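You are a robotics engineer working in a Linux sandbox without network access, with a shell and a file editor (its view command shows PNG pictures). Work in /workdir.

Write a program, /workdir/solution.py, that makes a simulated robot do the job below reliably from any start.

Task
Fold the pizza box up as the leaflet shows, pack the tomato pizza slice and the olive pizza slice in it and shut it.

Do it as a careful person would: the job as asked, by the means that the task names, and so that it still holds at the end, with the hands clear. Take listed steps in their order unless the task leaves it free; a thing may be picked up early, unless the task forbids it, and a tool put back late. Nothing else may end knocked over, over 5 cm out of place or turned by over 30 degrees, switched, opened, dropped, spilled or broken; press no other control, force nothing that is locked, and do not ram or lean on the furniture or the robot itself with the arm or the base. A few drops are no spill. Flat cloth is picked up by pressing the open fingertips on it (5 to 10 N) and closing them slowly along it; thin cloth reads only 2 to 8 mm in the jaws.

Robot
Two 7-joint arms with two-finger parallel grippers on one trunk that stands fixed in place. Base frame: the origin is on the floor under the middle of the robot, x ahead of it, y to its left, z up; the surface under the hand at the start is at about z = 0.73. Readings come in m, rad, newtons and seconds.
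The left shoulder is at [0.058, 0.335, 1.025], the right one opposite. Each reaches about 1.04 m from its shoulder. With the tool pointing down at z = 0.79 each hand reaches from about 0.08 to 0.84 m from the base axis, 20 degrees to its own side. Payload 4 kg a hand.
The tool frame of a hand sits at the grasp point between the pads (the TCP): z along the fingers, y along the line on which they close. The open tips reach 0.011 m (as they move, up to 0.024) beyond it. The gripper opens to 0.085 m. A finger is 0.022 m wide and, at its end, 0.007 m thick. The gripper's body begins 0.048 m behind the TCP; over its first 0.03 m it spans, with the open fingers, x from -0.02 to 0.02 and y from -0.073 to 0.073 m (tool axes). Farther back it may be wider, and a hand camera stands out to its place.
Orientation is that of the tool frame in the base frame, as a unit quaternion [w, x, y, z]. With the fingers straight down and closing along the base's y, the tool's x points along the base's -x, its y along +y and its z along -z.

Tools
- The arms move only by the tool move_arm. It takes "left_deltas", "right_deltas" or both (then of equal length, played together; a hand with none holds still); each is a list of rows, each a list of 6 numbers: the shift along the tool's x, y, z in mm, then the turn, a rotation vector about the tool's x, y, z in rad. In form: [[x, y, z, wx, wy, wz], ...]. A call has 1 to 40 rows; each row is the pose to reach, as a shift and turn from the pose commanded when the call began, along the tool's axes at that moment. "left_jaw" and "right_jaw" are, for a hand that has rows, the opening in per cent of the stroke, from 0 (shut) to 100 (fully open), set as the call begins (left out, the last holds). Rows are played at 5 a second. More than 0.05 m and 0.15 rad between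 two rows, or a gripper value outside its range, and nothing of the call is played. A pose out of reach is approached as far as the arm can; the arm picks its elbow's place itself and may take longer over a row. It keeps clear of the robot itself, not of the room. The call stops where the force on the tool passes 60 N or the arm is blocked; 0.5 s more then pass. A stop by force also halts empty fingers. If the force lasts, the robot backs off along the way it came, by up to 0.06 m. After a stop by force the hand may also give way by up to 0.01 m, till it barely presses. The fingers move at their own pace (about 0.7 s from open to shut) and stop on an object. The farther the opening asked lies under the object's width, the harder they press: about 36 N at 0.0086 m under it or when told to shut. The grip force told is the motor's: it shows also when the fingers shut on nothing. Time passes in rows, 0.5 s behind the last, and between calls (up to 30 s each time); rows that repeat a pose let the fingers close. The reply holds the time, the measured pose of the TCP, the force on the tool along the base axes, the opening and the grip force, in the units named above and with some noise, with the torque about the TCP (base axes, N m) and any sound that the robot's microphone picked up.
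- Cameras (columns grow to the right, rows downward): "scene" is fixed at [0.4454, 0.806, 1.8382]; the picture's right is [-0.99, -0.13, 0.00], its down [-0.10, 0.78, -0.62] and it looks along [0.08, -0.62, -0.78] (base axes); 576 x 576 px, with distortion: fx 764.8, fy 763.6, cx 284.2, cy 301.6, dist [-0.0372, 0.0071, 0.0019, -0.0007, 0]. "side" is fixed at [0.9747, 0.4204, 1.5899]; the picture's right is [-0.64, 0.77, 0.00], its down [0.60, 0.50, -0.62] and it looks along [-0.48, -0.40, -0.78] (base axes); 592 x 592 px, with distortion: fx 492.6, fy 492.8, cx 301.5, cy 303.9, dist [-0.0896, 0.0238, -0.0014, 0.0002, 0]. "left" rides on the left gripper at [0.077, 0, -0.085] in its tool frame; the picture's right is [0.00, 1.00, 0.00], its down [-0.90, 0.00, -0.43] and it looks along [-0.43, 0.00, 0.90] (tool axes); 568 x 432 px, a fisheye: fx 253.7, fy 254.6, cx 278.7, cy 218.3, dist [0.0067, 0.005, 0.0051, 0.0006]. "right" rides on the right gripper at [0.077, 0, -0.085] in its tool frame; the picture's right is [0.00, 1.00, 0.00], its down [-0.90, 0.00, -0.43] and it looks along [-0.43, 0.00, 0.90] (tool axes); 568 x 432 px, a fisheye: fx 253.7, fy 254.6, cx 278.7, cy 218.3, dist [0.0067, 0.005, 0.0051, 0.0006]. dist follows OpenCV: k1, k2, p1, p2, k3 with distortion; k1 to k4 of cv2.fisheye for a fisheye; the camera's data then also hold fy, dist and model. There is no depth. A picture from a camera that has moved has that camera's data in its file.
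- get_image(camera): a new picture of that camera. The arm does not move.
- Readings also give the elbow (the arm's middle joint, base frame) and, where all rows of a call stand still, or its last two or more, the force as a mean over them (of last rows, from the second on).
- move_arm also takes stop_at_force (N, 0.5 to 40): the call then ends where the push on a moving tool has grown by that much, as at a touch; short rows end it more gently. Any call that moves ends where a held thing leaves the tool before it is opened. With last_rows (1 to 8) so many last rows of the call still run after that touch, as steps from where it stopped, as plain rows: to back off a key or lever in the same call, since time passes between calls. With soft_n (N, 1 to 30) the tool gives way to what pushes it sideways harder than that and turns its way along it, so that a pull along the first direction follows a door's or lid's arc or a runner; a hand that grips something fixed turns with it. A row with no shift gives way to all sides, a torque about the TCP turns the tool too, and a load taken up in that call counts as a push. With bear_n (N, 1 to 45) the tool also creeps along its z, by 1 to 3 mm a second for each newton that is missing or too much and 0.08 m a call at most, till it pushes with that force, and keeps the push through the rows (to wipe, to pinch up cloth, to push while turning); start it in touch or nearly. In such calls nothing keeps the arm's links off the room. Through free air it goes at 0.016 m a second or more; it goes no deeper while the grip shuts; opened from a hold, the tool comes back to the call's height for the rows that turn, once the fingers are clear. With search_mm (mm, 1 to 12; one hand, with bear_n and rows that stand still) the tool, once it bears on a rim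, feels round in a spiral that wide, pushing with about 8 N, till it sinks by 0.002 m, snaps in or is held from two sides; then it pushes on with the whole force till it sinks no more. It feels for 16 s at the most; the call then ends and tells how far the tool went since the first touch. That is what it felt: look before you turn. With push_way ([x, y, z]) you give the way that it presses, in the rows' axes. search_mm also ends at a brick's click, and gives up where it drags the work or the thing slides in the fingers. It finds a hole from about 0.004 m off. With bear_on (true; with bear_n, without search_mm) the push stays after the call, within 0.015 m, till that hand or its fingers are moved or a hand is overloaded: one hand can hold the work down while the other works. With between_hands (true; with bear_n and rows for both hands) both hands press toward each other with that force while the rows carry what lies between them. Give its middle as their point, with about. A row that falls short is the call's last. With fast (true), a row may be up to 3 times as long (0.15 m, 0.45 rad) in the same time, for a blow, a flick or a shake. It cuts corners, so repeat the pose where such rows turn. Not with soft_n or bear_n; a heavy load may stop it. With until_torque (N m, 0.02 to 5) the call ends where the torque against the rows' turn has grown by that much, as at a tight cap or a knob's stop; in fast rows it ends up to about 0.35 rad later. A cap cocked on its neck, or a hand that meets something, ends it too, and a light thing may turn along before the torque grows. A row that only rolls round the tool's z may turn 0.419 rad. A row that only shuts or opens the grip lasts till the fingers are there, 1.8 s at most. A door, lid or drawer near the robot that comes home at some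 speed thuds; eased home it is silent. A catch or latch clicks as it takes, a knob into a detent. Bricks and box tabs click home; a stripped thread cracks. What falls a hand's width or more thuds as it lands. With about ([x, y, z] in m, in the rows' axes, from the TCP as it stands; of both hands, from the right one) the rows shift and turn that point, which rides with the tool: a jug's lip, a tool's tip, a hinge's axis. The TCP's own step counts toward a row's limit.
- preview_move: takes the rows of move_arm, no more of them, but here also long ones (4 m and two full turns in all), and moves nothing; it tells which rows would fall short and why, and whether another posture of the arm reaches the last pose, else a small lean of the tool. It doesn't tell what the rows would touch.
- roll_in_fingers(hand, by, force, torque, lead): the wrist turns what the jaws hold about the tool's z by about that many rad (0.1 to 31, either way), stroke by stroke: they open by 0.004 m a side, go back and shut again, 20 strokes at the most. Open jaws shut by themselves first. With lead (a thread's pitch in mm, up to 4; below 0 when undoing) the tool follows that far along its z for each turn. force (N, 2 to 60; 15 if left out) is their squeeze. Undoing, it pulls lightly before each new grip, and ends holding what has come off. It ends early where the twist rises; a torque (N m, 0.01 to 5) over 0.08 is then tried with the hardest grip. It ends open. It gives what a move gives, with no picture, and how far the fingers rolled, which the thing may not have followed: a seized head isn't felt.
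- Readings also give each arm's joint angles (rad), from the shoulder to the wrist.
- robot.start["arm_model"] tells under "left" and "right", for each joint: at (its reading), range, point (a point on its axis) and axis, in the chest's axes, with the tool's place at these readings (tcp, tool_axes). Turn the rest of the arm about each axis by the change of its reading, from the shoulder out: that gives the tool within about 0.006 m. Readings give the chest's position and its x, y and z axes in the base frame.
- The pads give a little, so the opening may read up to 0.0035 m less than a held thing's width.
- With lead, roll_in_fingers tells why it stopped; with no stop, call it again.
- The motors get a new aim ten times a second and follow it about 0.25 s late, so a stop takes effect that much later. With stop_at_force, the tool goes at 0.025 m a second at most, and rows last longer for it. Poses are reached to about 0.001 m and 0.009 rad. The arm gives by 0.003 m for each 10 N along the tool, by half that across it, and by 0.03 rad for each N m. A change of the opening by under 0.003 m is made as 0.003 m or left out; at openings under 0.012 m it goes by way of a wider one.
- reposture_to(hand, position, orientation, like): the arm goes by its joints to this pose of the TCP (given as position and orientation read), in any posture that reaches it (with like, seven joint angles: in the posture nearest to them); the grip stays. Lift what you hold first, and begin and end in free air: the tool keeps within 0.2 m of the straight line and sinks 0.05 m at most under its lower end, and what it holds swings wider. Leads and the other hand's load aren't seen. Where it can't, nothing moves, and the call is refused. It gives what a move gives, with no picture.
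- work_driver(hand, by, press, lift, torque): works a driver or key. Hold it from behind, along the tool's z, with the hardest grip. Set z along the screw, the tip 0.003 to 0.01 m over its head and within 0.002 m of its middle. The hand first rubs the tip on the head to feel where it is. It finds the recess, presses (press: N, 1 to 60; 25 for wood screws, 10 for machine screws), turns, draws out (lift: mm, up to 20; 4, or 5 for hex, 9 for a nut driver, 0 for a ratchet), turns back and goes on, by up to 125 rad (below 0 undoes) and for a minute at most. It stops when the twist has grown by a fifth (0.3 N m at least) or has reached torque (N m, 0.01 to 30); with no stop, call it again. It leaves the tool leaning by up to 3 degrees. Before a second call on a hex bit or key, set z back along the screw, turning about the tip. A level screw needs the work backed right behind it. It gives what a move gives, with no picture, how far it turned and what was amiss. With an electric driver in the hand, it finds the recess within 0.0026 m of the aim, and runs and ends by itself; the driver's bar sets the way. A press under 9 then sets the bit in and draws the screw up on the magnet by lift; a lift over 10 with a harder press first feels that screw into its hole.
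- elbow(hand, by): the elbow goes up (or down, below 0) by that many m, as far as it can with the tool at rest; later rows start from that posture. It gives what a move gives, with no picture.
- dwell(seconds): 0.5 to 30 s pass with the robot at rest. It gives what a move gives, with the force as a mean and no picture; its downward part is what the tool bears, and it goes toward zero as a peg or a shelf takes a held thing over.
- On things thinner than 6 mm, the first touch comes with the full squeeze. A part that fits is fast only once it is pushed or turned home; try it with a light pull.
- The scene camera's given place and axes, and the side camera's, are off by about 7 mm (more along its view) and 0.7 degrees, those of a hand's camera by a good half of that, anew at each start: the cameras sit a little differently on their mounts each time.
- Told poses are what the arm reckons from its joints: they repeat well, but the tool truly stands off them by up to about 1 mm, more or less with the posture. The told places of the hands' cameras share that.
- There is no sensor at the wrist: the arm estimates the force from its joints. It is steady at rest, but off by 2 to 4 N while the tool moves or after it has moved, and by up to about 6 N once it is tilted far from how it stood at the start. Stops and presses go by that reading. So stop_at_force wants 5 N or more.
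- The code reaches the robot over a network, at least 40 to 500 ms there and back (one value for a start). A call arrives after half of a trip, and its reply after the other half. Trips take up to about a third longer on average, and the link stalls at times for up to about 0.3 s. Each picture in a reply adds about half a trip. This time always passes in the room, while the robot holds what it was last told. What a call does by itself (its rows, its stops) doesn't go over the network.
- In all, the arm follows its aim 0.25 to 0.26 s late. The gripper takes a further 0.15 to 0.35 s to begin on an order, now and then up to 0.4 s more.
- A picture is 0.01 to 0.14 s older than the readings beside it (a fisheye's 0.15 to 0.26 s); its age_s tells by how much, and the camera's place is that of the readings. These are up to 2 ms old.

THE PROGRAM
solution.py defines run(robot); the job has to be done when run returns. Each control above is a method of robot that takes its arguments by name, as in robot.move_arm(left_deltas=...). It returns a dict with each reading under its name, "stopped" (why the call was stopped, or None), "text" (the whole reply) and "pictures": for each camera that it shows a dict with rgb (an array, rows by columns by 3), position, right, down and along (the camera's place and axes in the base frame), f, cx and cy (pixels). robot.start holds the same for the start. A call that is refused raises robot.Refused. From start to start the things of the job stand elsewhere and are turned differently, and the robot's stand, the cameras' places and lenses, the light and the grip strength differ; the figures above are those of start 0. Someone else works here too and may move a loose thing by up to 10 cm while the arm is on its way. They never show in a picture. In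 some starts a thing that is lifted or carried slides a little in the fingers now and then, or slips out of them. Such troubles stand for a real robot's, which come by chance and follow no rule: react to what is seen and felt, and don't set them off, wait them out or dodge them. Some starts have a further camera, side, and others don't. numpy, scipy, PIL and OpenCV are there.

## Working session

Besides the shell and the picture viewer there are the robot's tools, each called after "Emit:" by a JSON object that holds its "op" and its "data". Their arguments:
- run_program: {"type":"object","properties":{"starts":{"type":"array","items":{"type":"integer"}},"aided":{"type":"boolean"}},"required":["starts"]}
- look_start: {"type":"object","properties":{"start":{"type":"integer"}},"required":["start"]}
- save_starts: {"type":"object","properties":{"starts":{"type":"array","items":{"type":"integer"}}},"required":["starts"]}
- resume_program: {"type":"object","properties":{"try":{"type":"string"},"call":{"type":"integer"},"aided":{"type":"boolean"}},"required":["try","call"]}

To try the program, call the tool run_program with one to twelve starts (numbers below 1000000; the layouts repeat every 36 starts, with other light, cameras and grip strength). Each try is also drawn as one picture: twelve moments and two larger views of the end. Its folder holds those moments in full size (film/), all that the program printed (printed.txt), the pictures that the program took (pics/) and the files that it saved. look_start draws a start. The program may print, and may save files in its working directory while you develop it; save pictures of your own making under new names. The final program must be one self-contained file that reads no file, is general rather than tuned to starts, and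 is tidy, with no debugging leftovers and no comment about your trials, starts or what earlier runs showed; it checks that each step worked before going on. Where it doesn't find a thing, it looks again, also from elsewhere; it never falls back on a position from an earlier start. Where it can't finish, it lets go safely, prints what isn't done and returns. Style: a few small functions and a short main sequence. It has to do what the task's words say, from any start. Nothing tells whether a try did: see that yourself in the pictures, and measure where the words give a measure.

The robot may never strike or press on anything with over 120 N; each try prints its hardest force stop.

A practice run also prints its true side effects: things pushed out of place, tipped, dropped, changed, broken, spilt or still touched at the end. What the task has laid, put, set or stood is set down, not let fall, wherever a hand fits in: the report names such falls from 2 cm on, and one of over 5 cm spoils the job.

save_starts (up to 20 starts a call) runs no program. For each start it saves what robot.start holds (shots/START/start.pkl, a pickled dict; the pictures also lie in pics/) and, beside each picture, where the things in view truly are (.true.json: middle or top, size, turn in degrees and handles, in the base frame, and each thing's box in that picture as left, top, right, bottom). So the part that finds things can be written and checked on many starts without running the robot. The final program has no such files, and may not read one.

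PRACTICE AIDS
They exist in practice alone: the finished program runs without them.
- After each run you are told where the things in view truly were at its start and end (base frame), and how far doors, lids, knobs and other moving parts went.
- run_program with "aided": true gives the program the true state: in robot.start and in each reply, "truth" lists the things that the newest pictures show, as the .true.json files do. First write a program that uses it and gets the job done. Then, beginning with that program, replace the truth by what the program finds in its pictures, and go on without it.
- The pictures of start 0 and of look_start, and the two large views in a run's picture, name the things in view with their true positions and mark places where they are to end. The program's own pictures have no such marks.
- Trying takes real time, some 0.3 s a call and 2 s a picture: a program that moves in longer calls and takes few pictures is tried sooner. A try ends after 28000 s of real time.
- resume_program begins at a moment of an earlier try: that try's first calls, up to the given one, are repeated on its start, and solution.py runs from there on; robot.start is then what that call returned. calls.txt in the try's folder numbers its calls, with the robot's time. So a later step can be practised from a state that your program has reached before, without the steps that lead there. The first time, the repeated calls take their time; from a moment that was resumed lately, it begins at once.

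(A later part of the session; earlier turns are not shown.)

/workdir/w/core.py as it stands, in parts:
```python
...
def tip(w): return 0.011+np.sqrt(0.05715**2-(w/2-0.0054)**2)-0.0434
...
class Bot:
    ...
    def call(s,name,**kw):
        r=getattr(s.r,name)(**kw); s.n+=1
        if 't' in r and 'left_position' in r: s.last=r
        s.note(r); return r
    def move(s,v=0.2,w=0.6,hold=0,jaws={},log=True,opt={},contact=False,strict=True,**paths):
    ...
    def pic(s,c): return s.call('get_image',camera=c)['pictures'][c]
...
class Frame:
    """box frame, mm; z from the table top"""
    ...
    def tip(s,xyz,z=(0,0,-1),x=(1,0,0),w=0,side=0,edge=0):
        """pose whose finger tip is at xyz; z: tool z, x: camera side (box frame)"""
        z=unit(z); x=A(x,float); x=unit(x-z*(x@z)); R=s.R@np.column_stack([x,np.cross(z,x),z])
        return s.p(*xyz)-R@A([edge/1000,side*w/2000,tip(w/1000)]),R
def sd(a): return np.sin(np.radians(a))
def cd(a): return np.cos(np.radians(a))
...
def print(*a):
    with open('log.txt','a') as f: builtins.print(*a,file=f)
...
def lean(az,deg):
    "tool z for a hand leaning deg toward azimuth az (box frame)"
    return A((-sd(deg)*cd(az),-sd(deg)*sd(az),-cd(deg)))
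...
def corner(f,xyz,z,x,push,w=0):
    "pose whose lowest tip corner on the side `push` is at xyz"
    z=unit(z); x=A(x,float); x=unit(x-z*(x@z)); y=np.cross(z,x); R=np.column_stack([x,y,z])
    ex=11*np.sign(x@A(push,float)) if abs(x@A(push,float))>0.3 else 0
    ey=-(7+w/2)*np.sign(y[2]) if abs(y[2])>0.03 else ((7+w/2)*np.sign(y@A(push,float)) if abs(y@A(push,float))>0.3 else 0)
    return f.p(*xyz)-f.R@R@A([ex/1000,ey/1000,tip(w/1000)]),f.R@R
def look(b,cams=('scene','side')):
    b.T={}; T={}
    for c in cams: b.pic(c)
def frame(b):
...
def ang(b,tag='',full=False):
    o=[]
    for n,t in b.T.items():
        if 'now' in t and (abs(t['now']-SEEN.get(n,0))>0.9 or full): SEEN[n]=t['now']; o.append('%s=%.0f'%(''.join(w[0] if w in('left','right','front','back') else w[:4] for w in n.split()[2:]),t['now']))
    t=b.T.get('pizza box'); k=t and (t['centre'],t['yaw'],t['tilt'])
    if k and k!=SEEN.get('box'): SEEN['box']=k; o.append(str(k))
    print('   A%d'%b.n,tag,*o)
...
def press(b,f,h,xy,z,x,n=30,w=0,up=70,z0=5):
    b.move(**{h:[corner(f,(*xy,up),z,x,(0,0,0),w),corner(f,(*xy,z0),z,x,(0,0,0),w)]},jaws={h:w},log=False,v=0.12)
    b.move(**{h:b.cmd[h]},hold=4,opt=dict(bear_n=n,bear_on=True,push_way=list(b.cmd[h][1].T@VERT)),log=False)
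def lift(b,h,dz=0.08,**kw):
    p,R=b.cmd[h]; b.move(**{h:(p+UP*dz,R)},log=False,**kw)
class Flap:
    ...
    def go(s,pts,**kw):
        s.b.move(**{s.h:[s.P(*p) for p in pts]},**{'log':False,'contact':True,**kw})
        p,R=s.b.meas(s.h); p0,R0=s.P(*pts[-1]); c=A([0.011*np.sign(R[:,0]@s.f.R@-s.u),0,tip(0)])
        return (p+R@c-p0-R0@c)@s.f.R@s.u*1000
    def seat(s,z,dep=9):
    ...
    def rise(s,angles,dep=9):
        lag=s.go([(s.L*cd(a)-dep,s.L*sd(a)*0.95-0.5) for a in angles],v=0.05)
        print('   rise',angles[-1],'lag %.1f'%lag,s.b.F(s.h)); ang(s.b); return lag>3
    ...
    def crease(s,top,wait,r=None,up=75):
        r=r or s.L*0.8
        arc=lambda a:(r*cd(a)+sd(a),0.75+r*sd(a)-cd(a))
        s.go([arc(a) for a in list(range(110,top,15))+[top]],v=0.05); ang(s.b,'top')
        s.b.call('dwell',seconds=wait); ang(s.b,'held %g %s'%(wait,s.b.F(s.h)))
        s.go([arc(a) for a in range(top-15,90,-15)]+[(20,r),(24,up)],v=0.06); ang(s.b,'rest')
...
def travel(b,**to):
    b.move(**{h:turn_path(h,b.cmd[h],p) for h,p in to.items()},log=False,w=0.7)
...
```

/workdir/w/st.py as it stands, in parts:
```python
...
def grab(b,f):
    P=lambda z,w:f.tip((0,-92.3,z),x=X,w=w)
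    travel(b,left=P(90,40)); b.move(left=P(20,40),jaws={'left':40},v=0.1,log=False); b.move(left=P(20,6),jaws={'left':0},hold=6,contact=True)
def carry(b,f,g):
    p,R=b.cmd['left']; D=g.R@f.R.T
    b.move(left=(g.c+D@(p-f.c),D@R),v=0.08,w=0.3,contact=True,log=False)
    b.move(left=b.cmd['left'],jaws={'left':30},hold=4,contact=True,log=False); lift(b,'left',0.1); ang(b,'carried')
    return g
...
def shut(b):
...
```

View /workdir/w/a.png

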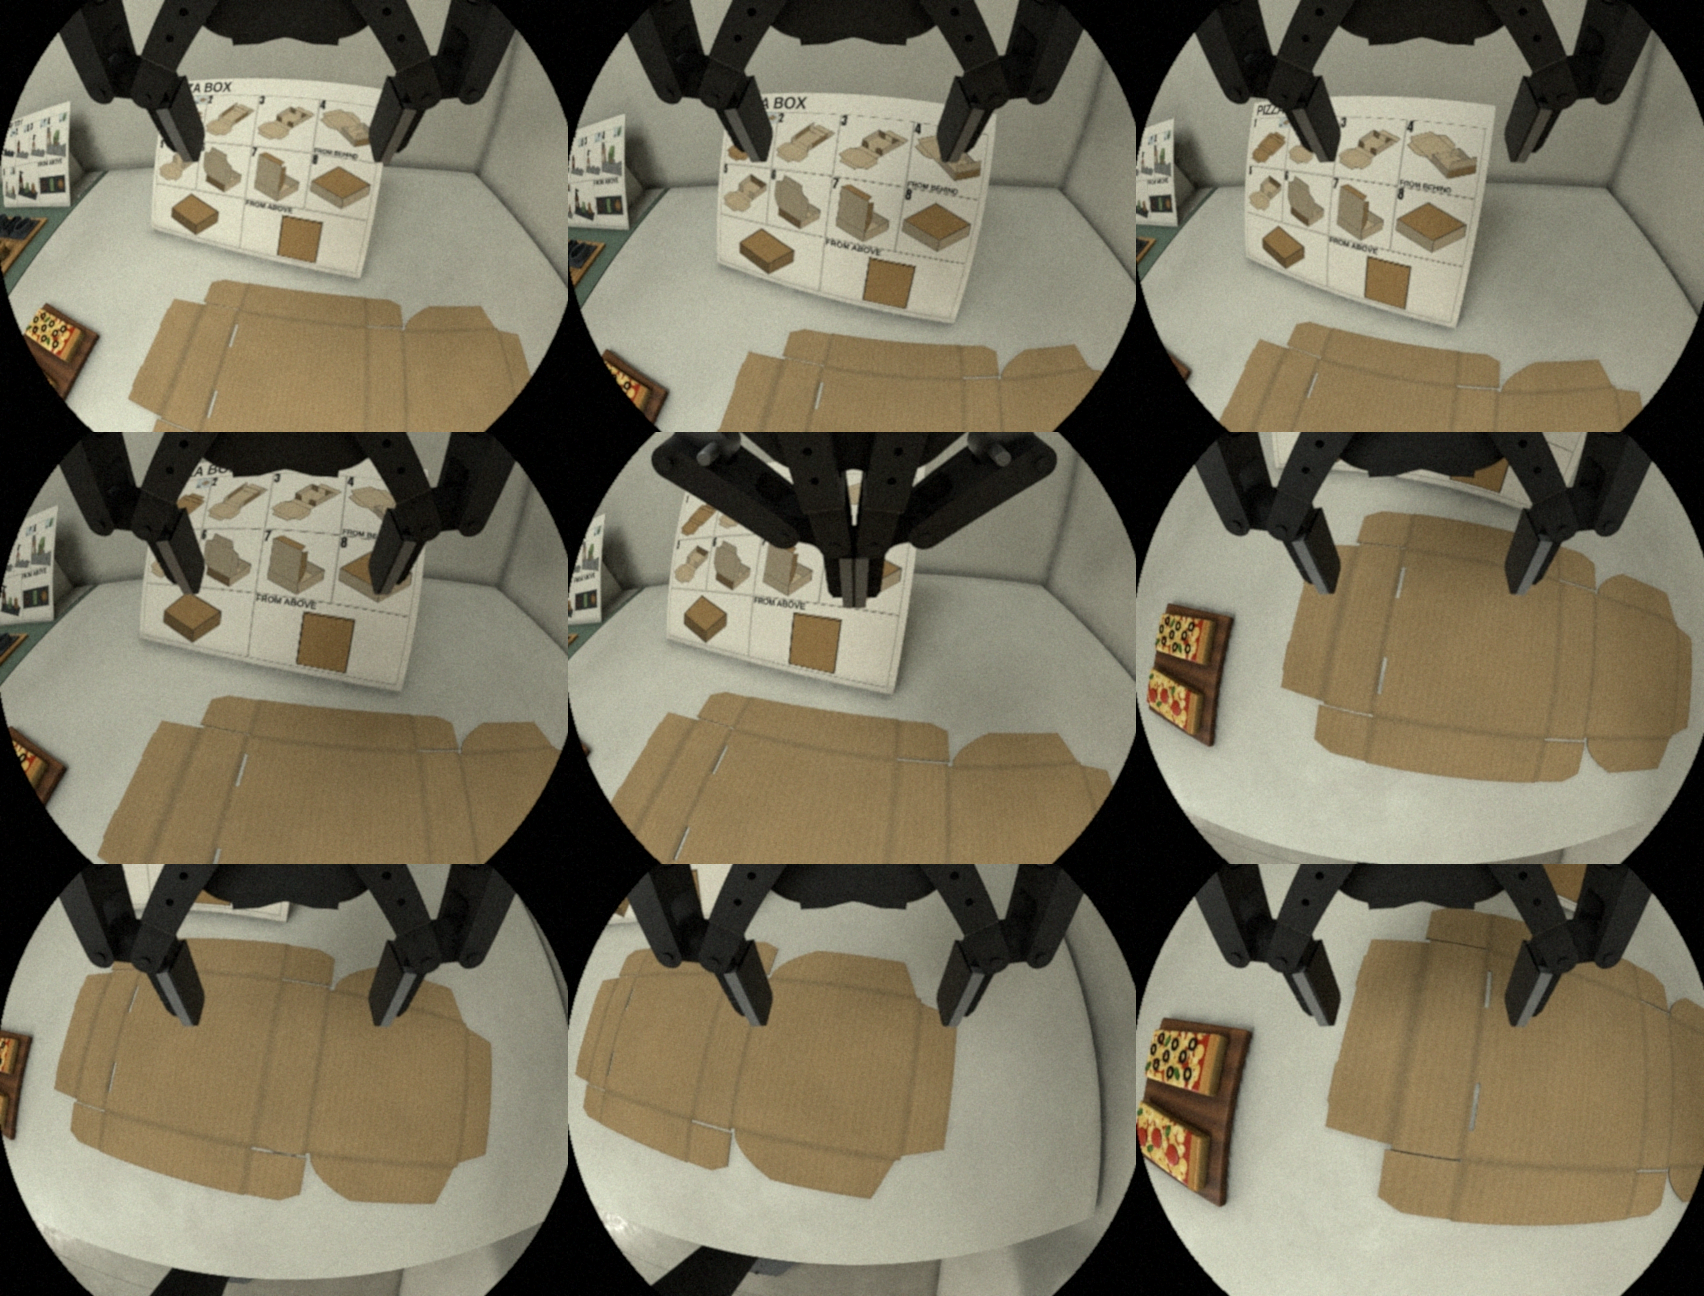

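View /workdir/runs/031_start4/film.png

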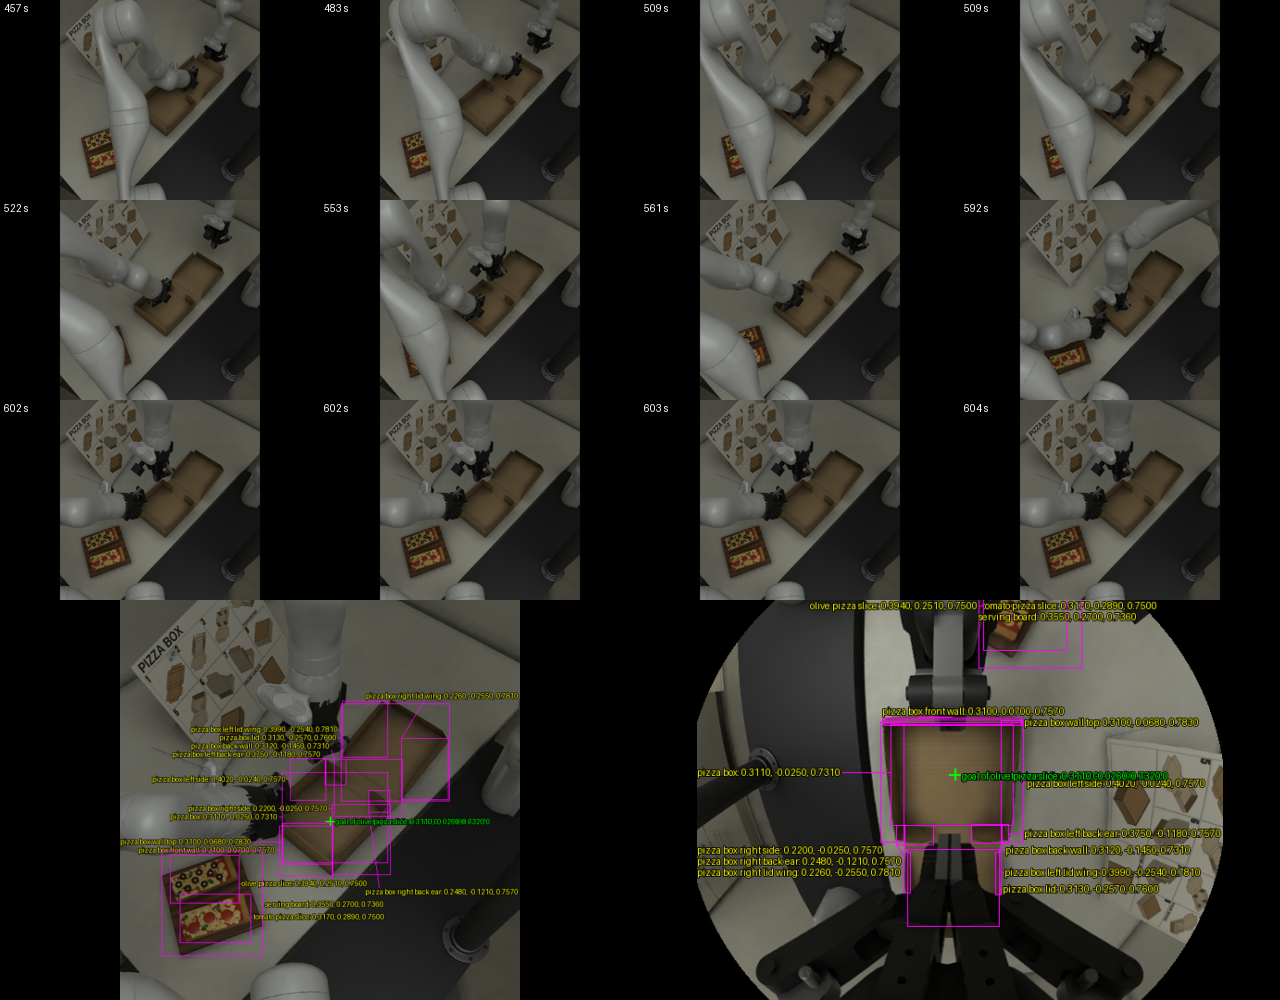

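```bash
cd /workdir; cat > w/e4.py <<'E'
def reear(b,f,h,sx,x,wait=12):
    P=lambda X,Y,z=14:f.tip((sx*X,Y,z),x=x)
    travel(b,**{h:P(50,122,100)}); b.move(**{h:[P(50,122)]},log=False,v=0.12)
    b.move(**{h:[P(42,90),P(48,66),P(59,59)]},v=0.04,contact=True,log=False); ang(b,'ear'); b.call('dwell',seconds=wait); ang(b,'ear')
    b.move(**{h:[P(40,58),P(14,58),P(14,58,100)]},v=0.06,log=False); ang(b,'rest')
def main(b):
    lift(b,'left',0.1); look(b); ang(b,'start'); f=frame(b); x=(0,-1,0)
    travel(b,left=corner(f,(0,-10,120),lean(-90,25),X,(0,0,0)),right=f.tip((0,300,130),x=X)); press(b,f,'left',(0,-10),lean(-90,25),X)
    for s in (-1,1): reear(b,f,'right',s,X)
    lift(b,'right',0.04); travel(b,right=f.tip((0,350,130),x=x))
    print('CALL reear',b.n)
    F=Flap(b,f,'right',(0,94.7),(0,1),234.5,x); pol=lambda R,a:(R*cd(a),R*sd(a))
    F.go([(245,60)],v=0.1); F.seat(25); F.rise([0.25,0.5,0.8,1.2,1.7,2.3,3,3.7,4.5,5.3,7,9])
    for aa in ((12,16),(22,30),(40,),(50,),(60,),(72,),(84,)): F.go([(225*cd(a),225*sd(a)-25*min(1,a/40)) for a in aa],v=0.06); ang(b,'%s %s'%(aa,b.F('right')))
    for a in (95,105): F.go([pol(200,a)],v=0.06); ang(b,'%s %s'%(a,b.F('right')))
    b.call('dwell',seconds=12); b.pic('side')
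    F.go([pol(200,a) for a in (100,85,70,55,42,30)]+[(215,100)],v=0.08); ang(b,'lid rest'); lift(b,'left',0.1); look(b); ang(b,'free')
    print('CALL lid',b.n)
    shut(b)
E
cat w/core.py w/st.py w/e4.py > solution.py
```

```text
(no output)
```

Emit:
{"op": "resume_program", "data": {"try": "030_start4", "call": 232, "aided": true}}

```text
start 4: the program ran to its end; ended at 630 s after 61 calls; force stops 0; side effects: none; picture: runs/032_start4/film.png
truly, at the start (base frame, m): pizza box middle [0.367, -0.083, 0.731], turned 180.0 degrees; tomato pizza slice middle [0.317, 0.289, 0.75], turned 62.0 degrees; pizza box inside top [0.367, -0.084, 0.732], turned 180.0 degrees; olive pizza slice middle [0.394, 0.251, 0.75], turned 67.0 degrees; serving board middle [0.355, 0.27, 0.736], turned -26.0 degrees; bottle pump middle [0.501, 0.57, 0.796], turned 0.0 degrees; pizza box left side middle [0.484, -0.084, 0.731], turned to 0.0 degrees (shut 90.0, open 0.0); pizza box left front ear middle [0.485, 0.038, 0.731], turned to -0.0 degrees (shut 90.0, open 0.0); pizza box left back ear middle [0.483, -0.204, 0.731], turned to 0.0 degrees (shut 90.0, open 0.0); pizza box front wall middle [0.368, 0.038, 0.731], turned to -0.0 degrees (shut 90.0, open 0.0); pizza box back wall middle [0.366, -0.204, 0.731], turned to -0.0 degrees (shut 90.0, open 0.0); pizza box leaflet middle [0.732, -0.117, 0.863], turned -72.0 degrees; pizza box wall top middle [0.368, 0.066, 0.731], turned to -0.0 degrees (shut 90.0, open 0.0); pizza box inner wall middle [0.369, 0.094, 0.731], turned to -0.0 degrees (shut 90.0, open 0.0); pizza box right side middle [0.25, -0.082, 0.731], turned to 0.0 degrees (shut 90.0, open 0.0); palm brush middle [0.58, 0.575, 0.774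], turned 90.0 degrees
truly, at the end (base frame, m): pizza box middle [0.312, -0.026, 0.731], turned -179.0 degrees; tomato pizza slice middle [0.317, 0.289, 0.75], turned 62.0 degrees; pizza box inside top [0.312, -0.027, 0.732], turned -179.0 degrees; olive pizza slice middle [0.394, 0.251, 0.75], turned 67.0 degrees; pizza box wall top middle [0.31, 0.067, 0.783], turned to 96.3 degrees (shut 90.0, open 0.0); pizza box front wall middle [0.31, 0.069, 0.757], turned to 89.5 degrees (shut 90.0, open 0.0); pizza box inner wall middle [0.31, 0.064, 0.757], turned to 82.9 degrees (shut 90.0, open 0.0); pizza box left side middle [0.403, -0.025, 0.757], turned to 90.1 degrees (shut 90.0, open 0.0); pizza box right side middle [0.221, -0.027, 0.757], turned to 90.1 degrees (shut 90.0, open 0.0); serving board middle [0.355, 0.27, 0.736], turned -26.0 degrees; pizza box right back ear middle [0.25, -0.119, 0.757], turned to 91.4 degrees (shut 90.0, open 0.0); pizza box left back ear middle [0.376, -0.117, 0.757], turned to 89.6 degrees (shut 90.0, open 0.0); pizza box back wall middle [0.314, -0.147, 0.731], turned to -0.1 degrees (shut 90.0, open 0.0); pizza box right lid wing middle [0.229, -0.258, 0.78], turned to 92.9 degrees (shut 90.0, open 0.0); pizza box left lid wing middle [0.401, -0.255, 0.78], turned to 94.1 degrees (shut 90.0, open 0.0); pizza box lid middle [0.315, -0.259, 0.759], turned to 17.7 degrees (shut 90.0, open 0.0)
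truly, parts that move: pizza box left side turns from 90 (shut) to 0 (open) degrees: 0 at the start, 0 to 90.2 on the way, 90.1 at the end; pizza box left front ear turns from 90 (shut) to 0 (open) degrees: -0 at the start, -0 to -0 on the way, -0 at the end; pizza box left back ear turns from 90 (shut) to 0 (open) degrees: 0 at the start, 0 to 152 on the way, 89.6 at the end; pizza box front wall turns from 90 (shut) to 0 (open) degrees: -0 at the start, -0 to 90.5 on the way, 89.5 at the end; pizza box back wall turns from 90 (shut) to 0 (open) degrees: -0 at the start, -0.2 to 0.1 on the way, -0.1 at the end; pizza box wall top turns from 90 (shut) to 0 (open) degrees: -0 at the start, -0 to 96.3 on the way, 96.3 at the end; pizza box inner wall turns from 90 (shut) to 0 (open) degrees: -0 at the start, -0 to 85.9 on the way, 82.9 at the end; pizza box right side turns from 90 (shut) to 0 (open) degrees: 0 at the start, 0 to 90.2 on the way, 90.1 at the end
```

```bash
cd /workdir; d=$(ls -d runs/* | tail -1); echo $d; cut -c1-200 $d/log.txt
```

```text
runs/032_start4
   A3 start lidflap=100 llidwing=94 rlidwing=93 rbear=83 lbear=87 lside=90 rside=90 walltop=93 innewall=86 fwall=90 ([0.31, -0.03, 0.731], -180.0, 0)
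   FRAME 0.3100 -0.0302 180.0 n=5
   A9 ear lbear=152 walltop=95 innewall=84 fwall=90
   A10 ear
   A11 rest lbear=90 fwall=90 ([0.307, -0.031, 0.731], 180.0, 0)
   A14 ear rbear=152 ([0.308, -0.031, 0.731], 180.0, 0)
   A15 ear
   A16 rest rbear=92 ([0.315, -0.031, 0.731], -179.0, 0)
CALL reear 18
   seat lag 5.9 [ -1.8 -16.8   4.5]
   seat lag 8.1 [ -2.5 -22.    5.3]
   rise 9 lag 7.1 [ -0.4 -18.3   2.4]
   A23  lidflap=118 lid=11 ([0.313, -0.025, 0.731], -179.0, 0)
   A24 (12, 16) [ -0.7 -21.5   5.8] lid=17
   A25 (22, 30) [ -1.9 -22.5  13.3] lidflap=116 lid=33
   A26 (40,) [ -2.6 -23.1  21.1] lidflap=109 lid=44
   A27 (50,) [ -3.  -11.9  15.8] lidflap=100 lid=58
   A28 (60,) [-0.6 -3.3  3.1] lid=70
   A29 (72,) [-1.4  1.7  1.6] lid=21
   A30 (84,) [-2.2 -2.9  1.3]
   A31 95 [-0.6 -0.3  1.4]
   A32 105 [ 0.  -0.9  0.3]
   A35 lid rest lidflap=79 lid=18 ([0.313, -0.026, 0.731], -179.0, 0)
   A38 free lidflap=81 ([0.312, -0.026, 0.731], -179.0, 0)
CALL lid 38
   FRAME 0.3118 -0.0260 -179.2 n=5
   A41 up
   A42 130 [-0.8 -0.8  1.1] [-0.3  0.8  2.1]
   A43 140 [-0.5  0.   1.1] [-0.1  1.   2. ]
   A45 150 [-1.5 -0.4  0.1] [-0.1  0.8  1.8]
   A46 158 [-1.4 -1.4  1.2] [-0.2  0.8  1.8]
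   A47 165 [-0.1  0.2 -0.2] [-0.1  0.9  1.8]
   A49 170 [0.8 0.2 1.6] [0.  0.9 1.9]
   A50 175 [-1.1 -1.2  1.6] [0.1 0.9 1.7]
   A51 180 [-0.1  1.   1.6] [0.  0.9 1.8]
   A52 [-0.4  0.8  1.9]
   A55 off
   A59 final walltop=96 fwall=90 innewall=83 lside=90 rside=90 rbear=91 lbear=90 bwall=-0 rlidwing=93 llidwing=94 lid=18
   A61 end
```

```bash
cd /workdir; cat > w/e4.py <<'E'
def main(b):
    look(b); ang(b,'start'); f=frame(b); x=(0,-1,0)
    press(b,f,'left',(0,-10),lean(-90,25),X)
    P=lambda r,z,t:corner(f,(0,94.7+r,z),lean(90,t),(0,-1,1),(0,-1,1))
    def go(pts,tag='',v=0.07): b.move(right=[P(*p) for p in pts],v=v,contact=True,log=False); ang(b,'%s %s %s'%(np.round(pts[-1]),tag,b.F('right')))
    travel(b,right=P(260,140,55)); go([(260,30,55),(212,26,55)])
    for p in ((208,60),(200,90),(185,120),(165,150),(135,175),(100,195)): go([(*p,55)])
    go([(150,170,55),(200,110,55),(215,50,55)],'rest')
    print('CALL stroke',b.n)
    pol=lambda R,a,t:(R*cd(a),R*sd(a),t)
    go([pol(190,12,55)])
    for R,a,t in ((190,25,55),(192,40,55),(194,55,50),(195,70,40),(196,85,30),(196,100,20)): go([pol(R,a,t)])
    print('CALL up',b.n); b.pic('side')
    b.call('dwell',seconds=8)
    go([pol(190,a,t) for a,t in ((85,30),(70,40),(55,50),(40,55),(25,55),(15,55))],'rest'); b.pic('side')
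E
cat w/core.py w/st.py w/e4.py > solution.py
```

```text
(no output)
```

Emit:
{"op": "resume_program", "data": {"try": "031_start4", "call": 275, "aided": true}}

```text
start 4: the program ran to its end; ended at 613 s after 26 calls; force stops 0; side effects: pizza box is still touched; pizza box roll is still touched; picture: runs/033_start4/film.png
truly, at the start (base frame, m): pizza box middle [0.367, -0.083, 0.731], turned 180.0 degrees; tomato pizza slice middle [0.317, 0.289, 0.75], turned 62.0 degrees; pizza box inside top [0.367, -0.084, 0.732], turned 180.0 degrees; olive pizza slice middle [0.394, 0.251, 0.75], turned 67.0 degrees; serving board middle [0.355, 0.27, 0.736], turned -26.0 degrees; bottle pump middle [0.501, 0.57, 0.796], turned 0.0 degrees; pizza box left side middle [0.484, -0.084, 0.731], turned to 0.0 degrees (shut 90.0, open 0.0); pizza box left front ear middle [0.485, 0.038, 0.731], turned to -0.0 degrees (shut 90.0, open 0.0); pizza box left back ear middle [0.483, -0.204, 0.731], turned to 0.0 degrees (shut 90.0, open 0.0); pizza box front wall middle [0.368, 0.038, 0.731], turned to -0.0 degrees (shut 90.0, open 0.0); pizza box back wall middle [0.366, -0.204, 0.731], turned to -0.0 degrees (shut 90.0, open 0.0); pizza box leaflet middle [0.732, -0.117, 0.863], turned -72.0 degrees; pizza box wall top middle [0.368, 0.066, 0.731], turned to -0.0 degrees (shut 90.0, open 0.0); pizza box inner wall middle [0.369, 0.094, 0.731], turned to -0.0 degrees (shut 90.0, open 0.0); pizza box right side middle [0.25, -0.082, 0.731], turned to 0.0 degrees (shut 90.0, open 0.0); palm brush middle [0.58, 0.575, 0.774], turned 90.0 degrees
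truly, at the end (base frame, m): pizza box middle [0.311, -0.025, 0.731], turned -179.0 degrees; tomato pizza slice middle [0.317, 0.289, 0.75], turned 62.0 degrees; pizza box inside top [0.311, -0.026, 0.732], turned -179.0 degrees; olive pizza slice middle [0.394, 0.251, 0.75], turned 67.0 degrees; pizza box lid flap middle [0.314, -0.35, 0.759], turned to 98.3 degrees (shut 90.0, open 0.0); pizza box inner wall middle [0.31, 0.065, 0.757], turned to 83.0 degrees (shut 90.0, open 0.0); pizza box front wall middle [0.31, 0.07, 0.757], turned to 89.5 degrees (shut 90.0, open 0.0); pizza box lid middle [0.313, -0.263, 0.734], turned to 2.1 degrees (shut 90.0, open 0.0); pizza box wall top middle [0.31, 0.067, 0.783], turned to 96.8 degrees (shut 90.0, open 0.0); pizza box left side middle [0.402, -0.024, 0.757], turned to 90.1 degrees (shut 90.0, open 0.0); pizza box right side middle [0.22, -0.026, 0.757], turned to 90.1 degrees (shut 90.0, open 0.0); pizza box left front ear middle [0.372, 0.068, 0.757], turned to 89.6 degrees (shut 90.0, open 0.0); pizza box right front ear middle [0.249, 0.067, 0.757], turned to 89.6 degrees (shut 90.0, open 0.0); pizza box right lid wing middle [0.227, -0.267, 0.755], turned to 93.0 degrees (shut 90.0, open 0.0); pizza box left lid wing middle [0.399, -0.265, 0.755], turned to 94.1 degrees (shut 90.0, open 0.0); pizza box left back ear middle [0.375, -0.118, 0.757], turned to 86.4 degrees (shut 90.0, open 0.0)
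truly, parts that move: pizza box left side turns from 90 (shut) to 0 (open) degrees: 0 at the start, 0 to 90.2 on the way, 90.1 at the end; pizza box left front ear turns from 90 (shut) to 0 (open) degrees: -0 at the start, -0 to 90 on the way, 89.6 at the end; pizza box left back ear turns from 90 (shut) to 0 (open) degrees: 0 at the start, 0 to 86.5 on the way, 86.4 at the end; pizza box front wall turns from 90 (shut) to 0 (open) degrees: -0 at the start, -0 to 90.5 on the way, 89.5 at the end; pizza box back wall turns from 90 (shut) to 0 (open) degrees: -0 at the start, -1 to 5.2 on the way, 0 at the end; pizza box wall top turns from 90 (shut) to 0 (open) degrees: -0 at the start, -0 to 97 on the way, 96.8 at the end; pizza box inner wall turns from 90 (shut) to 0 (open) degrees: -0 at the start, -0 to 85.9 on the way, 83 at the end; pizza box right side turns from 90 (shut) to 0 (open) degrees: 0 at the start, 0 to 90.2 on the way, 90.1 at the end
```

```bash
cd /workdir; d=$(ls -d runs/* | tail -1); echo $d; cut -c1-200 $d/log.txt
```

```text
runs/033_start4
   A2 start lidflap=99 walltop=96 innewall=83 fwall=90 lfear=90 lid=19 lside=90 rside=90 rlidwing=93 llidwing=94 lbear=86 rbear=83 ([0.311, -0.025, 0.731], -179.0, 0)
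   FRAME 0.3109 -0.0246 -179.6 n=4
   A6 [212  26  55]  [-1.9  1.7 -0.7]
   A7 [208  60  55]  [-2.7  3.7 -2.2] lid=22
   A8 [200  90  55]  [-2.9  2.9  0.5] lid=32
   A9 [185 120  55]  [-1.4  1.8 -0.9] lid=40 bwall=2
   A10 [165 150  55]  [-2.1  0.5 -0.9] lid=46
   A11 [135 175  55]  [-3.7  2.4  0. ] lid=56 bwall=3
   A12 [100 195  55]  [-2.8  1.5  0.4] lid=65 bwall=5
   A13 [215  50  55] rest [-2.6  2.3  2.5] lidflap=116 lid=5
CALL stroke 13
   A14 [186.  40.  55.]  [-2.7  0.5  0.4] lidflap=151 lid=-0
   A15 [172.  80.  55.]  [-3.6  2.4 -1.4] lidflap=100 lid=2
   A16 [147. 123.  55.]  [-2.8  3.1 -1.7] bwall=0
   A17 [111. 159.  50.]  [-3.3  1.6 -2.1]
   A18 [ 67. 183.  40.]  [-2.4  1.5 -2.3]
   A19 [ 17. 195.  30.]  [-3.1  0.2 -0.9]
   A20 [-34. 193.  20.]  [-0.2 -0.7  1.3]
CALL up 20
   A23 [184.  49.  55.] rest [-2.   5.   0.3] lidflap=98
   A26 end
```

```bash
cd /workdir; cut -c1-170 runs/030_start4/log.txt | head -70; tail -5 runs/029_start4/log.txt | cut -c1-200; grep -n "CALL\|carried" runs/029_start4/log.txt; sed -n '150,165p' runs/029_start4/calls.txt | cut -c1-160
```

```text
   A2 start lidflap=90 llidwing=94 rlidwing=93 rbear=83 lbear=87 lside=90 rside=90 innewall=86 walltop=93 fwall=90 ([0.311, -0.031, 0.731], -180.0, 0)
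   FRAME 0.3108 -0.0308 -179.8 n=5
   A4 top lidflap=166
   A5 held 12 [-1.3  0.3  3.1]
   A6 rest lidflap=100
CALL flap 6
   FRAME 0.3100 -0.0302 180.0 n=5
   seat lag 7.7 [ -2.5 -19.4   6.4]
   seat lag 7.9 [ -2.7 -19.8   5.8]
   rise 9 lag 7.3 [  0.2 -19.4   2.3]
   A17  lidflap=119 lid=11 rfear=90 lfear=90 ([0.311, -0.027, 0.731], -180.0, 0)
   rise 30 lag 0.9 [ 0.8 -2.6  1.1]
   A18  lidflap=101 lid=38
   A19 (222, 40) [-0.1 -1.2  1.3] lid=44 bwall=6
   A20 (220, 50) [-0.2 -1.3 -0.1] lid=48 bwall=12 ([0.311, -0.028, 0.731], -180.0, 0)
   A21 (218, 60) [-0.6 -1.1  0.6] lidflap=99 bwall=0
   A22 (216, 72) [ 0.3  0.1 -0.4]
   A23 (215, 85) [-1.8 -1.9  0.8] lid=9
   A25 lid rest
   A28 free
CALL lid 28
   FRAME 0.3110 -0.0284 -179.8 n=5
   A31 up
   A32 115 [-1.4 -1.4  2.2] [-0.4  1.3  1.3]
   A33 130 [-1.1 -1.4  1.5] [-0.4  1.3  1.3]
   A34 140 [-0.7 -1.2  2.2] [-0.4  1.3  1.4]
   A36 150 [ 0.2 -1.1  2.3] [-0.5  1.4  1.3]
   A37 158 [-1.   1.4  2.7] [-0.5  1.3  1.3]
   A38 165 [-1.7  0.1  1.4] [-0.5  1.4  1.3]
   A40 170 [-1.3  0.4  1.3] [-0.4  1.4  1.4]
   A41 175 [-2.8  1.7  2.4] [-0.4  1.4  1.3]
   A42 180 [-1.1  1.2  1.1] [-0.4  1.4  1.3]
   A43 [-1.1  1.2  1.3]
   A46 off
   A50 final walltop=93 fwall=90 innewall=86 lfear=90 rfear=90 lside=90 rside=90 lbear=86 rbear=83 bwall=-0 rlidwing=93
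   A52 end
   seat lag 1.9 [-3.2 -7.7 17.4]
   rise 22 lag 0.6 [-2.1 -1.9 -3.3]
   A83  lidflap=90 ([0.311, -0.031, 0.731], -180.0, 0)
HALT
   A85 end
12:   A15 carried ([0.359, -0.03, 0.731], 180.0, 0)
14:CALL tray 17
27:   A42 carried ([0.31, -0.03, 0.731], 180.0, 0)
38:CALL wings 58
150 303.0 s dwell
151 304.1 s move_arm
152 305.6 s move_arm
153 307.6 s move_arm
154 309.2 s move_arm
155 311.5 s move_arm
156 313.5 s move_arm
157 315.9 s move_arm
158 317.4 s move_arm
159 317.8 s get_image
160 318.3 s get_image
161 323.9 s move_arm
162 325.6 s move_arm
163 327.4 s move_arm
164 328.8 s move_arm
165 330.5 s move_arm
```

```bash
cd /workdir; sed -n '14,70p' runs/029_start4/log.txt | cut -c1-150
cat > w/e4.py <<'E'
def backwall(b,f):
    x=(0,-1,0)
    travel(b,left=corner(f,(0,215,110),lean(-90,45),X,(0,0,0)),right=f.tip((0,390,110),x=x))
    press(b,f,'left',(0,215),lean(-90,45),X)
    F=Flap(b,f,'right',(0,328.2),(0,1),43.8,x); F.go([(F.L+7,75)],jaws={'right':0},v=0.15)
    for k in range(4):
        F.seat(25)
        if F.rise([1,2,3.5,5,7.5,10,13,16,19,22]): break
    F.seat(20); F.rise([2,4,7,11,15,19,23,28])
    F.go([(F.L*cd(a)-9,F.L*sd(a)*0.95) for a in (34,40)]+[(1,F.L*0.61)],v=0.05); ang(b,'up')
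    F.go([(30,30),(34,90)],v=0.08); ang(b,'rest')
    G=lambda a,R=233.5,w=1.5:f.tip((0,94.7+R*cd(a),R*sd(a)+10),x=X,w=w)
    travel(b,right=f.tip((0,328.2,90),x=X,w=85)); b.move(right=G(0,w=85),jaws={'right':85},log=False,v=0.1)
    b.move(right=G(0),jaws={'right':0},hold=6,contact=True); ang(b,'pinched')
    lift(b,'left',0.12); travel(b,left=corner(f,(0,0,120),lean(-90,25),X,(0,0,0))); press(b,f,'left',(0,0),lean(-90,25),X)
    print('CALL handle',b.n)
    for aa in ((5,10),(20,30),(40,50),(60,70),(80,88)): b.move(right=[G(a,234.5) for a in aa],v=0.1,contact=True,log=False); ang(b,'%s %s'%(aa,b.F('right')))
    print('CALL top',b.n); b.pic('side'); b.call('dwell',seconds=3)
    for aa in ((80,70,60,50),(40,30,20),(10,5,0)): b.move(right=[G(a,234.5) for a in aa],v=0.1,contact=True,log=False); ang(b,'%s %s'%(aa,b.F('right')))
    print('CALL back',b.n)
    b.move(right=b.cmd['right'],jaws={'right':85},hold=5,contact=True,log=False); ang(b,'open')
    lift(b,'right',0.2); ang(b,'free'); b.call('dwell',seconds=5); ang(b,'later')
def main(b):
    look(b); ang(b,'start'); f=frame(b)
    grab(b,f); f=carry(b,f,Frame((0.345,-0.03),180)); look(b); f=frame(b)
    backwall(b,f)
E
cat w/core.py w/st.py w/e4.py > solution.py
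```

```text
CALL tray 17
   seat lag 10.3 [-11.7   3.1   3.2]
   seat lag 8.9 [-10.9   2.6   3.2]
   rise 22 lag 9.1 [-9.6  1.7 -0.7]
   A25  rlidwing=19 ([0.361, -0.03, 0.731], 180.0, 0)
   seat lag 8.3 [-10.4   2.8   3.7]
   rise 28 lag 8.9 [-9.   1.7  0.6]
   A28  rlidwing=28 ([0.362, -0.03, 0.731], 180.0, 0)
   A30 top rlidwing=157
   A31 held 12 [-1.4  1.1  2.6]
   A32 rest rlidwing=93
   FRAME 0.3610 -0.0304 179.5 n=5
39 t372 left [0.3616 0.0615 0.775 ] err [-0.2 -0.4  0.3] 0.003 F [-0.5  0.4  1.6] w 0.0065  
   A42 carried ([0.31, -0.03, 0.731], 180.0, 0)
   FRAME 0.3100 -0.0302 180.0 n=5
   seat lag 8.9 [12.6 -1.6  0.5]
   rise 22 lag 8.3 [10.1 -1.2  1.9]
   A51  llidwing=24 ([0.31, -0.033, 0.731], 180.0, 0)
   seat lag 8.6 [11.5  0.7  1.8]
   rise 28 lag 6.1 [7.5 1.6 3.4]
   A54  llidwing=37
   A56 top llidwing=157 ([0.31, -0.034, 0.731], 180.0, 0)
   A57 held 12 [ 0.2 -1.1  5.4]
   A58 rest llidwing=94
CALL wings 58
   seat lag 10.9 [ -2.4 -21.6   3.8]
   seat lag 8.9 [ -1.9 -18.3   3.3]
   rise 22 lag 8.6 [ -0.8 -16.9   4.5]
   A64  lidflap=24 ([0.311, -0.031, 0.731], 180.0, 0)
   seat lag 8.9 [ -4.1 -20.9   2.9]
   rise 28 lag 1.4 [-1.  -3.6  2.8]
   A67  lidflap=46 ([0.31, -0.031, 0.731], -180.0, 0)
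   seat lag 6.3 [ -4.8 -17.5   4.5]
   seat lag 8.8 [ -6.  -22.    6.4]
   rise 22 lag 0.0 [-1.5 -1.8  0.3]
   A71  lidflap=50
   seat lag 7.9 [ -3.6 -18.2   8.9]
   rise 22 lag -0.3 [-1.2 -1.2 -1.5]
   A74  lidflap=52
   seat lag 7.8 [ -3.9 -20.8   8.6]
   rise 22 lag 0.3 [-0.2 -1.2  1. ]
   A77 
   seat lag 4.8 [-1.4 -8.   9.3]
   seat lag 0.4 [-1.6 -5.4  4.5]
   seat lag 1.9 [-2.5 -8.1 10.5]
   seat lag 1.9 [-3.2 -7.7 17.4]
   rise 22 lag 0.6 [-2.1 -1.9 -3.3]
   A83  lidflap=90 ([0.311, -0.031, 0.731], -180.0, 0)
HALT
   A85 end
```

Emit:
{"op": "resume_program", "data": {"try": "029_start4", "call": 160, "aided": true}}

```text
start 4: the program ran to its end; ended at 406 s after 45 calls; force stops 0; side effects: pizza box is still touched; picture: runs/034_start4/film.png
truly, at the start (base frame, m): pizza box middle [0.367, -0.083, 0.731], turned 180.0 degrees; tomato pizza slice middle [0.317, 0.289, 0.75], turned 62.0 degrees; pizza box inside top [0.367, -0.084, 0.732], turned 180.0 degrees; olive pizza slice middle [0.394, 0.251, 0.75], turned 67.0 degrees; serving board middle [0.355, 0.27, 0.736], turned -26.0 degrees; bottle pump middle [0.501, 0.57, 0.796], turned 0.0 degrees; pizza box left side middle [0.484, -0.084, 0.731], turned to 0.0 degrees (shut 90.0, open 0.0); pizza box left front ear middle [0.485, 0.038, 0.731], turned to -0.0 degrees (shut 90.0, open 0.0); pizza box left back ear middle [0.483, -0.204, 0.731], turned to 0.0 degrees (shut 90.0, open 0.0); pizza box front wall middle [0.368, 0.038, 0.731], turned to -0.0 degrees (shut 90.0, open 0.0); pizza box back wall middle [0.366, -0.204, 0.731], turned to -0.0 degrees (shut 90.0, open 0.0); pizza box leaflet middle [0.732, -0.117, 0.863], turned -72.0 degrees; pizza box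 wall top middle [0.368, 0.066, 0.731], turned to -0.0 degrees (shut 90.0, open 0.0); pizza box inner wall middle [0.369, 0.094, 0.731], turned to -0.0 degrees (shut 90.0, open 0.0); pizza box right side middle [0.25, -0.082, 0.731], turned to 0.0 degrees (shut 90.0, open 0.0); palm brush middle [0.58, 0.575, 0.774], turned 90.0 degrees
truly, at the end (base frame, m): pizza box middle [0.343, -0.025, 0.731], turned -179.0 degrees; tomato pizza slice middle [0.317, 0.289, 0.75], turned 62.0 degrees; pizza box inside top [0.343, -0.026, 0.732], turned -179.0 degrees; olive pizza slice middle [0.394, 0.251, 0.75], turned 67.0 degrees; pizza box left side middle [0.434, -0.023, 0.757], turned to 90.3 degrees (shut 90.0, open 0.0); pizza box inner wall middle [0.341, 0.065, 0.757], turned to 86.1 degrees (shut 90.0, open 0.0); pizza box right side middle [0.252, -0.027, 0.757], turned to 90.3 degrees (shut 90.0, open 0.0); pizza box front wall middle [0.341, 0.07, 0.757], turned to 89.5 degrees (shut 90.0, open 0.0); pizza box wall top middle [0.341, 0.067, 0.783], turned to 93.1 degrees (shut 90.0, open 0.0); pizza box left back ear middle [0.409, -0.117, 0.757], turned to 86.6 degrees (shut 90.0, open 0.0); pizza box left front ear middle [0.403, 0.069, 0.757], turned to 89.6 degrees (shut 90.0, open 0.0); pizza box right back ear middle [0.282, -0.122, 0.756], turned to 83.4 degrees (shut 90.0, open 0.0); pizza box right front ear middle [0.28, 0.066, 0.757], turned to 89.6 degrees (shut 90.0, open 0.0); pizza box back wall middle [0.346, -0.146, 0.731], turned to 0.2 degrees (shut 90.0, open 0.0); pizza box lid flap middle [0.351, -0.373, 0.742], turned to 28.9 degrees (shut 90.0, open 0.0); pizza box lid middle [0.349, -0.263, 0.731], turned to -0.1 degrees (shut 90.0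, open 0.0)
truly, parts that move: pizza box left side turns from 90 (shut) to 0 (open) degrees: 0 at the start, 0 to 90.3 on the way, 90.3 at the end; pizza box left front ear turns from 90 (shut) to 0 (open) degrees: -0 at the start, -0 to 90.1 on the way, 89.6 at the end; pizza box left back ear turns from 90 (shut) to 0 (open) degrees: 0 at the start, 0 to 86.8 on the way, 86.6 at the end; pizza box front wall turns from 90 (shut) to 0 (open) degrees: -0 at the start, -0 to 90.5 on the way, 89.5 at the end; pizza box back wall turns from 90 (shut) to 0 (open) degrees: -0 at the start, -0.1 to 0.3 on the way, 0.2 at the end; pizza box wall top turns from 90 (shut) to 0 (open) degrees: -0 at the start, -0 to 94.6 on the way, 93.1 at the end; pizza box inner wall turns from 90 (shut) to 0 (open) degrees: -0 at the start, -0 to 95.1 on the way, 86.1 at the end; pizza box right side turns from 90 (shut) to 0 (open) degrees: 0 at the start, 0 to 90.4 on the way, 90.3 at the end
```

```bash
cd /workdir; d=$(ls -d runs/* | tail -1); echo $d; cut -c1-200 $d/log.txt
```

```text
runs/034_start4
   A2 start walltop=94 fwall=90 innewall=86 lbear=87 lfear=90 rfear=90 rbear=84 lside=90 rside=90 ([0.359, -0.03, 0.731], 180.0, 0)
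   FRAME 0.3590 -0.0302 180.0 n=5
5 t325 left [0.3588 0.062  0.7743] err [-0.2 -0.1 -0.4] 0.003 F [-1.4  0.4  0.9] w 0.0065  
   A8 carried ([0.345, -0.03, 0.731], 180.0, 0)
   FRAME 0.3452 -0.0304 179.7 n=5
   seat lag 10.8 [ -1.8 -19.1   4.4]
   seat lag 9.0 [ -0.8 -16.6   3.7]
   rise 22 lag 8.2 [ -2.8 -16.4   4.1]
   A18  lidflap=24 ([0.345, -0.031, 0.731], 180.0, 0)
   seat lag 8.9 [ -4.8 -18.9   4.2]
   rise 28 lag 5.9 [ -1.6 -12.4   6.9]
   A21  lidflap=36
   A22 up lidflap=89
   A23 rest lidflap=45
26 t364 right [ 0.3444 -0.3588  0.765 ] err [ 1.  -0.2  0.4] 0.003 F [-0.9  1.3  0.4] w 0.0  
   A26 pinched lidflap=29 ([0.343, -0.024, 0.731], -179.0, 0)
CALL handle 30
   A31 (5, 10) [-1.8  1.  -1.3]
   A32 (20, 30) [-1.6 -1.5 -0.1]
   A33 (40, 50) [-2.  -0.6  0.3]
   A34 (60, 70) [-1.1 -2.4  0.2]
   A35 (80, 88) [0.8 0.6 2. ]
CALL top 35
   A38 (80, 70, 60, 50) [0.4 2.  0.3] ([0.343, -0.025, 0.731], -179.0, 0)
   A39 (40, 30, 20) [-1.   1.2  1.8]
   A40 (10, 5, 0) [-1.2  1.2  1.4]
CALL back 40
   A41 open
   A42 free
   A43 later
   A45 end
```

```bash
cd /workdir; cat > w/e4.py <<'E'
def backwall(b,f):
    x=(0,-1,0)
    F=Flap(b,f,'right',(0,329),(0,1),43.8,x); F.crease(140,0.5)
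    G=lambda a,R=233.5,w=1.5:f.tip((0,94.7+R*cd(a),R*sd(a)+10),x=X,w=w)
    travel(b,right=f.tip((0,328.2,90),x=X,w=56)); b.move(right=G(0),jaws={'right':56},log=False,v=0.1)
    b.move(right=G(0),jaws={'right':0},hold=6,contact=True); ang(b,'pinched')
    lift(b,'left',0.12); travel(b,left=corner(f,(0,0,120),lean(-90,25),X,(0,0,0))); press(b,f,'left',(0,0),lean(-90,25),X)
    print('CALL handle',b.n)
    for aa in ((5,10),(20,30),(40,50),(60,70),(80,88)): b.move(right=[G(a,234.5) for a in aa],v=0.1,contact=True,log=False); ang(b,'%s %s'%(aa,b.F('right')))
    print('CALL top',b.n); b.pic('side'); b.call('dwell',seconds=3)
    for aa in ((80,70,60,50),(40,30,20),(10,5,0)): b.move(right=[G(a,234.5) for a in aa],v=0.1,contact=True,log=False); ang(b,'%s %s'%(aa,b.F('right')))
    print('CALL back',b.n)
    b.move(right=b.cmd['right'],jaws={'right':85},hold=5,contact=True,log=False); ang(b,'open')
    lift(b,'right',0.2); ang(b,'free'); b.call('dwell',seconds=5); ang(b,'later')
def main(b):
    look(b); ang(b,'start'); f=frame(b)
    backwall(b,f)
E
cat w/core.py w/st.py w/e4.py > solution.py
```

```text
(no output)
```

Emit:
{"op": "resume_program", "data": {"try": "034_start4", "call": 182, "aided": true}}

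```text
start 4: the program ran to its end; ended at 413 s after 27 calls; force stops 0; side effects: pizza box is still touched; picture: runs/035_start4/film.png
truly, at the start (base frame, m): pizza box middle [0.367, -0.083, 0.731], turned 180.0 degrees; tomato pizza slice middle [0.317, 0.289, 0.75], turned 62.0 degrees; pizza box inside top [0.367, -0.084, 0.732], turned 180.0 degrees; olive pizza slice middle [0.394, 0.251, 0.75], turned 67.0 degrees; serving board middle [0.355, 0.27, 0.736], turned -26.0 degrees; bottle pump middle [0.501, 0.57, 0.796], turned 0.0 degrees; pizza box left side middle [0.484, -0.084, 0.731], turned to 0.0 degrees (shut 90.0, open 0.0); pizza box left front ear middle [0.485, 0.038, 0.731], turned to -0.0 degrees (shut 90.0, open 0.0); pizza box left back ear middle [0.483, -0.204, 0.731], turned to 0.0 degrees (shut 90.0, open 0.0); pizza box front wall middle [0.368, 0.038, 0.731], turned to -0.0 degrees (shut 90.0, open 0.0); pizza box back wall middle [0.366, -0.204, 0.731], turned to -0.0 degrees (shut 90.0, open 0.0); pizza box leaflet middle [0.732, -0.117, 0.863], turned -72.0 degrees; pizza box wall top middle [0.368, 0.066, 0.731], turned to -0.0 degrees (shut 90.0, open 0.0); pizza box inner wall middle [0.369, 0.094, 0.731], turned to -0.0 degrees (shut 90.0, open 0.0); pizza box right side middle [0.25, -0.082, 0.731], turned to 0.0 degrees (shut 90.0, open 0.0); palm brush middle [0.58, 0.575, 0.774], turned 90.0 degrees
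truly, at the end (base frame, m): pizza box middle [0.346, -0.033, 0.731], turned 180.0 degrees; tomato pizza slice middle [0.317, 0.289, 0.75], turned 62.0 degrees; pizza box inside top [0.346, -0.034, 0.732], turned 180.0 degrees; olive pizza slice middle [0.394, 0.251, 0.75], turned 67.0 degrees; pizza box inner wall middle [0.346, 0.057, 0.757], turned to 86.1 degrees (shut 90.0, open 0.0); pizza box left side middle [0.437, -0.033, 0.757], turned to 90.2 degrees (shut 90.0, open 0.0); pizza box front wall middle [0.346, 0.062, 0.757], turned to 89.5 degrees (shut 90.0, open 0.0); pizza box right side middle [0.255, -0.033, 0.757], turned to 89.5 degrees (shut 90.0, open 0.0); pizza box wall top middle [0.346, 0.06, 0.783], turned to 93.1 degrees (shut 90.0, open 0.0); pizza box left front ear middle [0.408, 0.059, 0.757], turned to 89.6 degrees (shut 90.0, open 0.0); pizza box right front ear middle [0.285, 0.059, 0.757], turned to 89.6 degrees (shut 90.0, open 0.0); pizza box left back ear middle [0.41, -0.127, 0.756], turned to 87.0 degrees (shut 90.0, open 0.0); pizza box right back ear middle [0.283, -0.128, 0.757], turned to 83.7 degrees (shut 90.0, open 0.0); pizza box back wall middle [0.346, -0.153, 0.734], turned to 5.9 degrees (shut 90.0, open 0.0); pizza box lid flap middle [0.346, -0.378, 0.759], turned to 37.8 degrees (shut 90.0, open 0.0); pizza box lid middle [0.346, -0.27, 0.74], turned to -3.2 degrees (shut 90.0, open 0.0)
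truly, parts that move: pizza box left side turns from 90 (shut) to 0 (open) degrees: 0 at the start, 0 to 90.3 on the way, 90.2 at the end; pizza box left front ear turns from 90 (shut) to 0 (open) degrees: -0 at the start, -0 to 89.6 on the way, 89.6 at the end; pizza box left back ear turns from 90 (shut) to 0 (open) degrees: 0 at the start, 0 to 89.4 on the way, 87 at the end; pizza box front wall turns from 90 (shut) to 0 (open) degrees: -0 at the start, -0 to 89.7 on the way, 89.5 at the end; pizza box back wall turns from 90 (shut) to 0 (open) degrees: -0 at the start, -0.1 to 84.3 on the way, 5.9 at the end; pizza box wall top turns from 90 (shut) to 0 (open) degrees: -0 at the start, -0 to 93.9 on the way, 93.1 at the end; pizza box inner wall turns from 90 (shut) to 0 (open) degrees: -0 at the start, -0 to 86.6 on the way, 86.1 at the end; pizza box right side turns from 90 (shut) to 0 (open) degrees: 0 at the start, 0 to 90.4 on the way, 89.5 at the end
```

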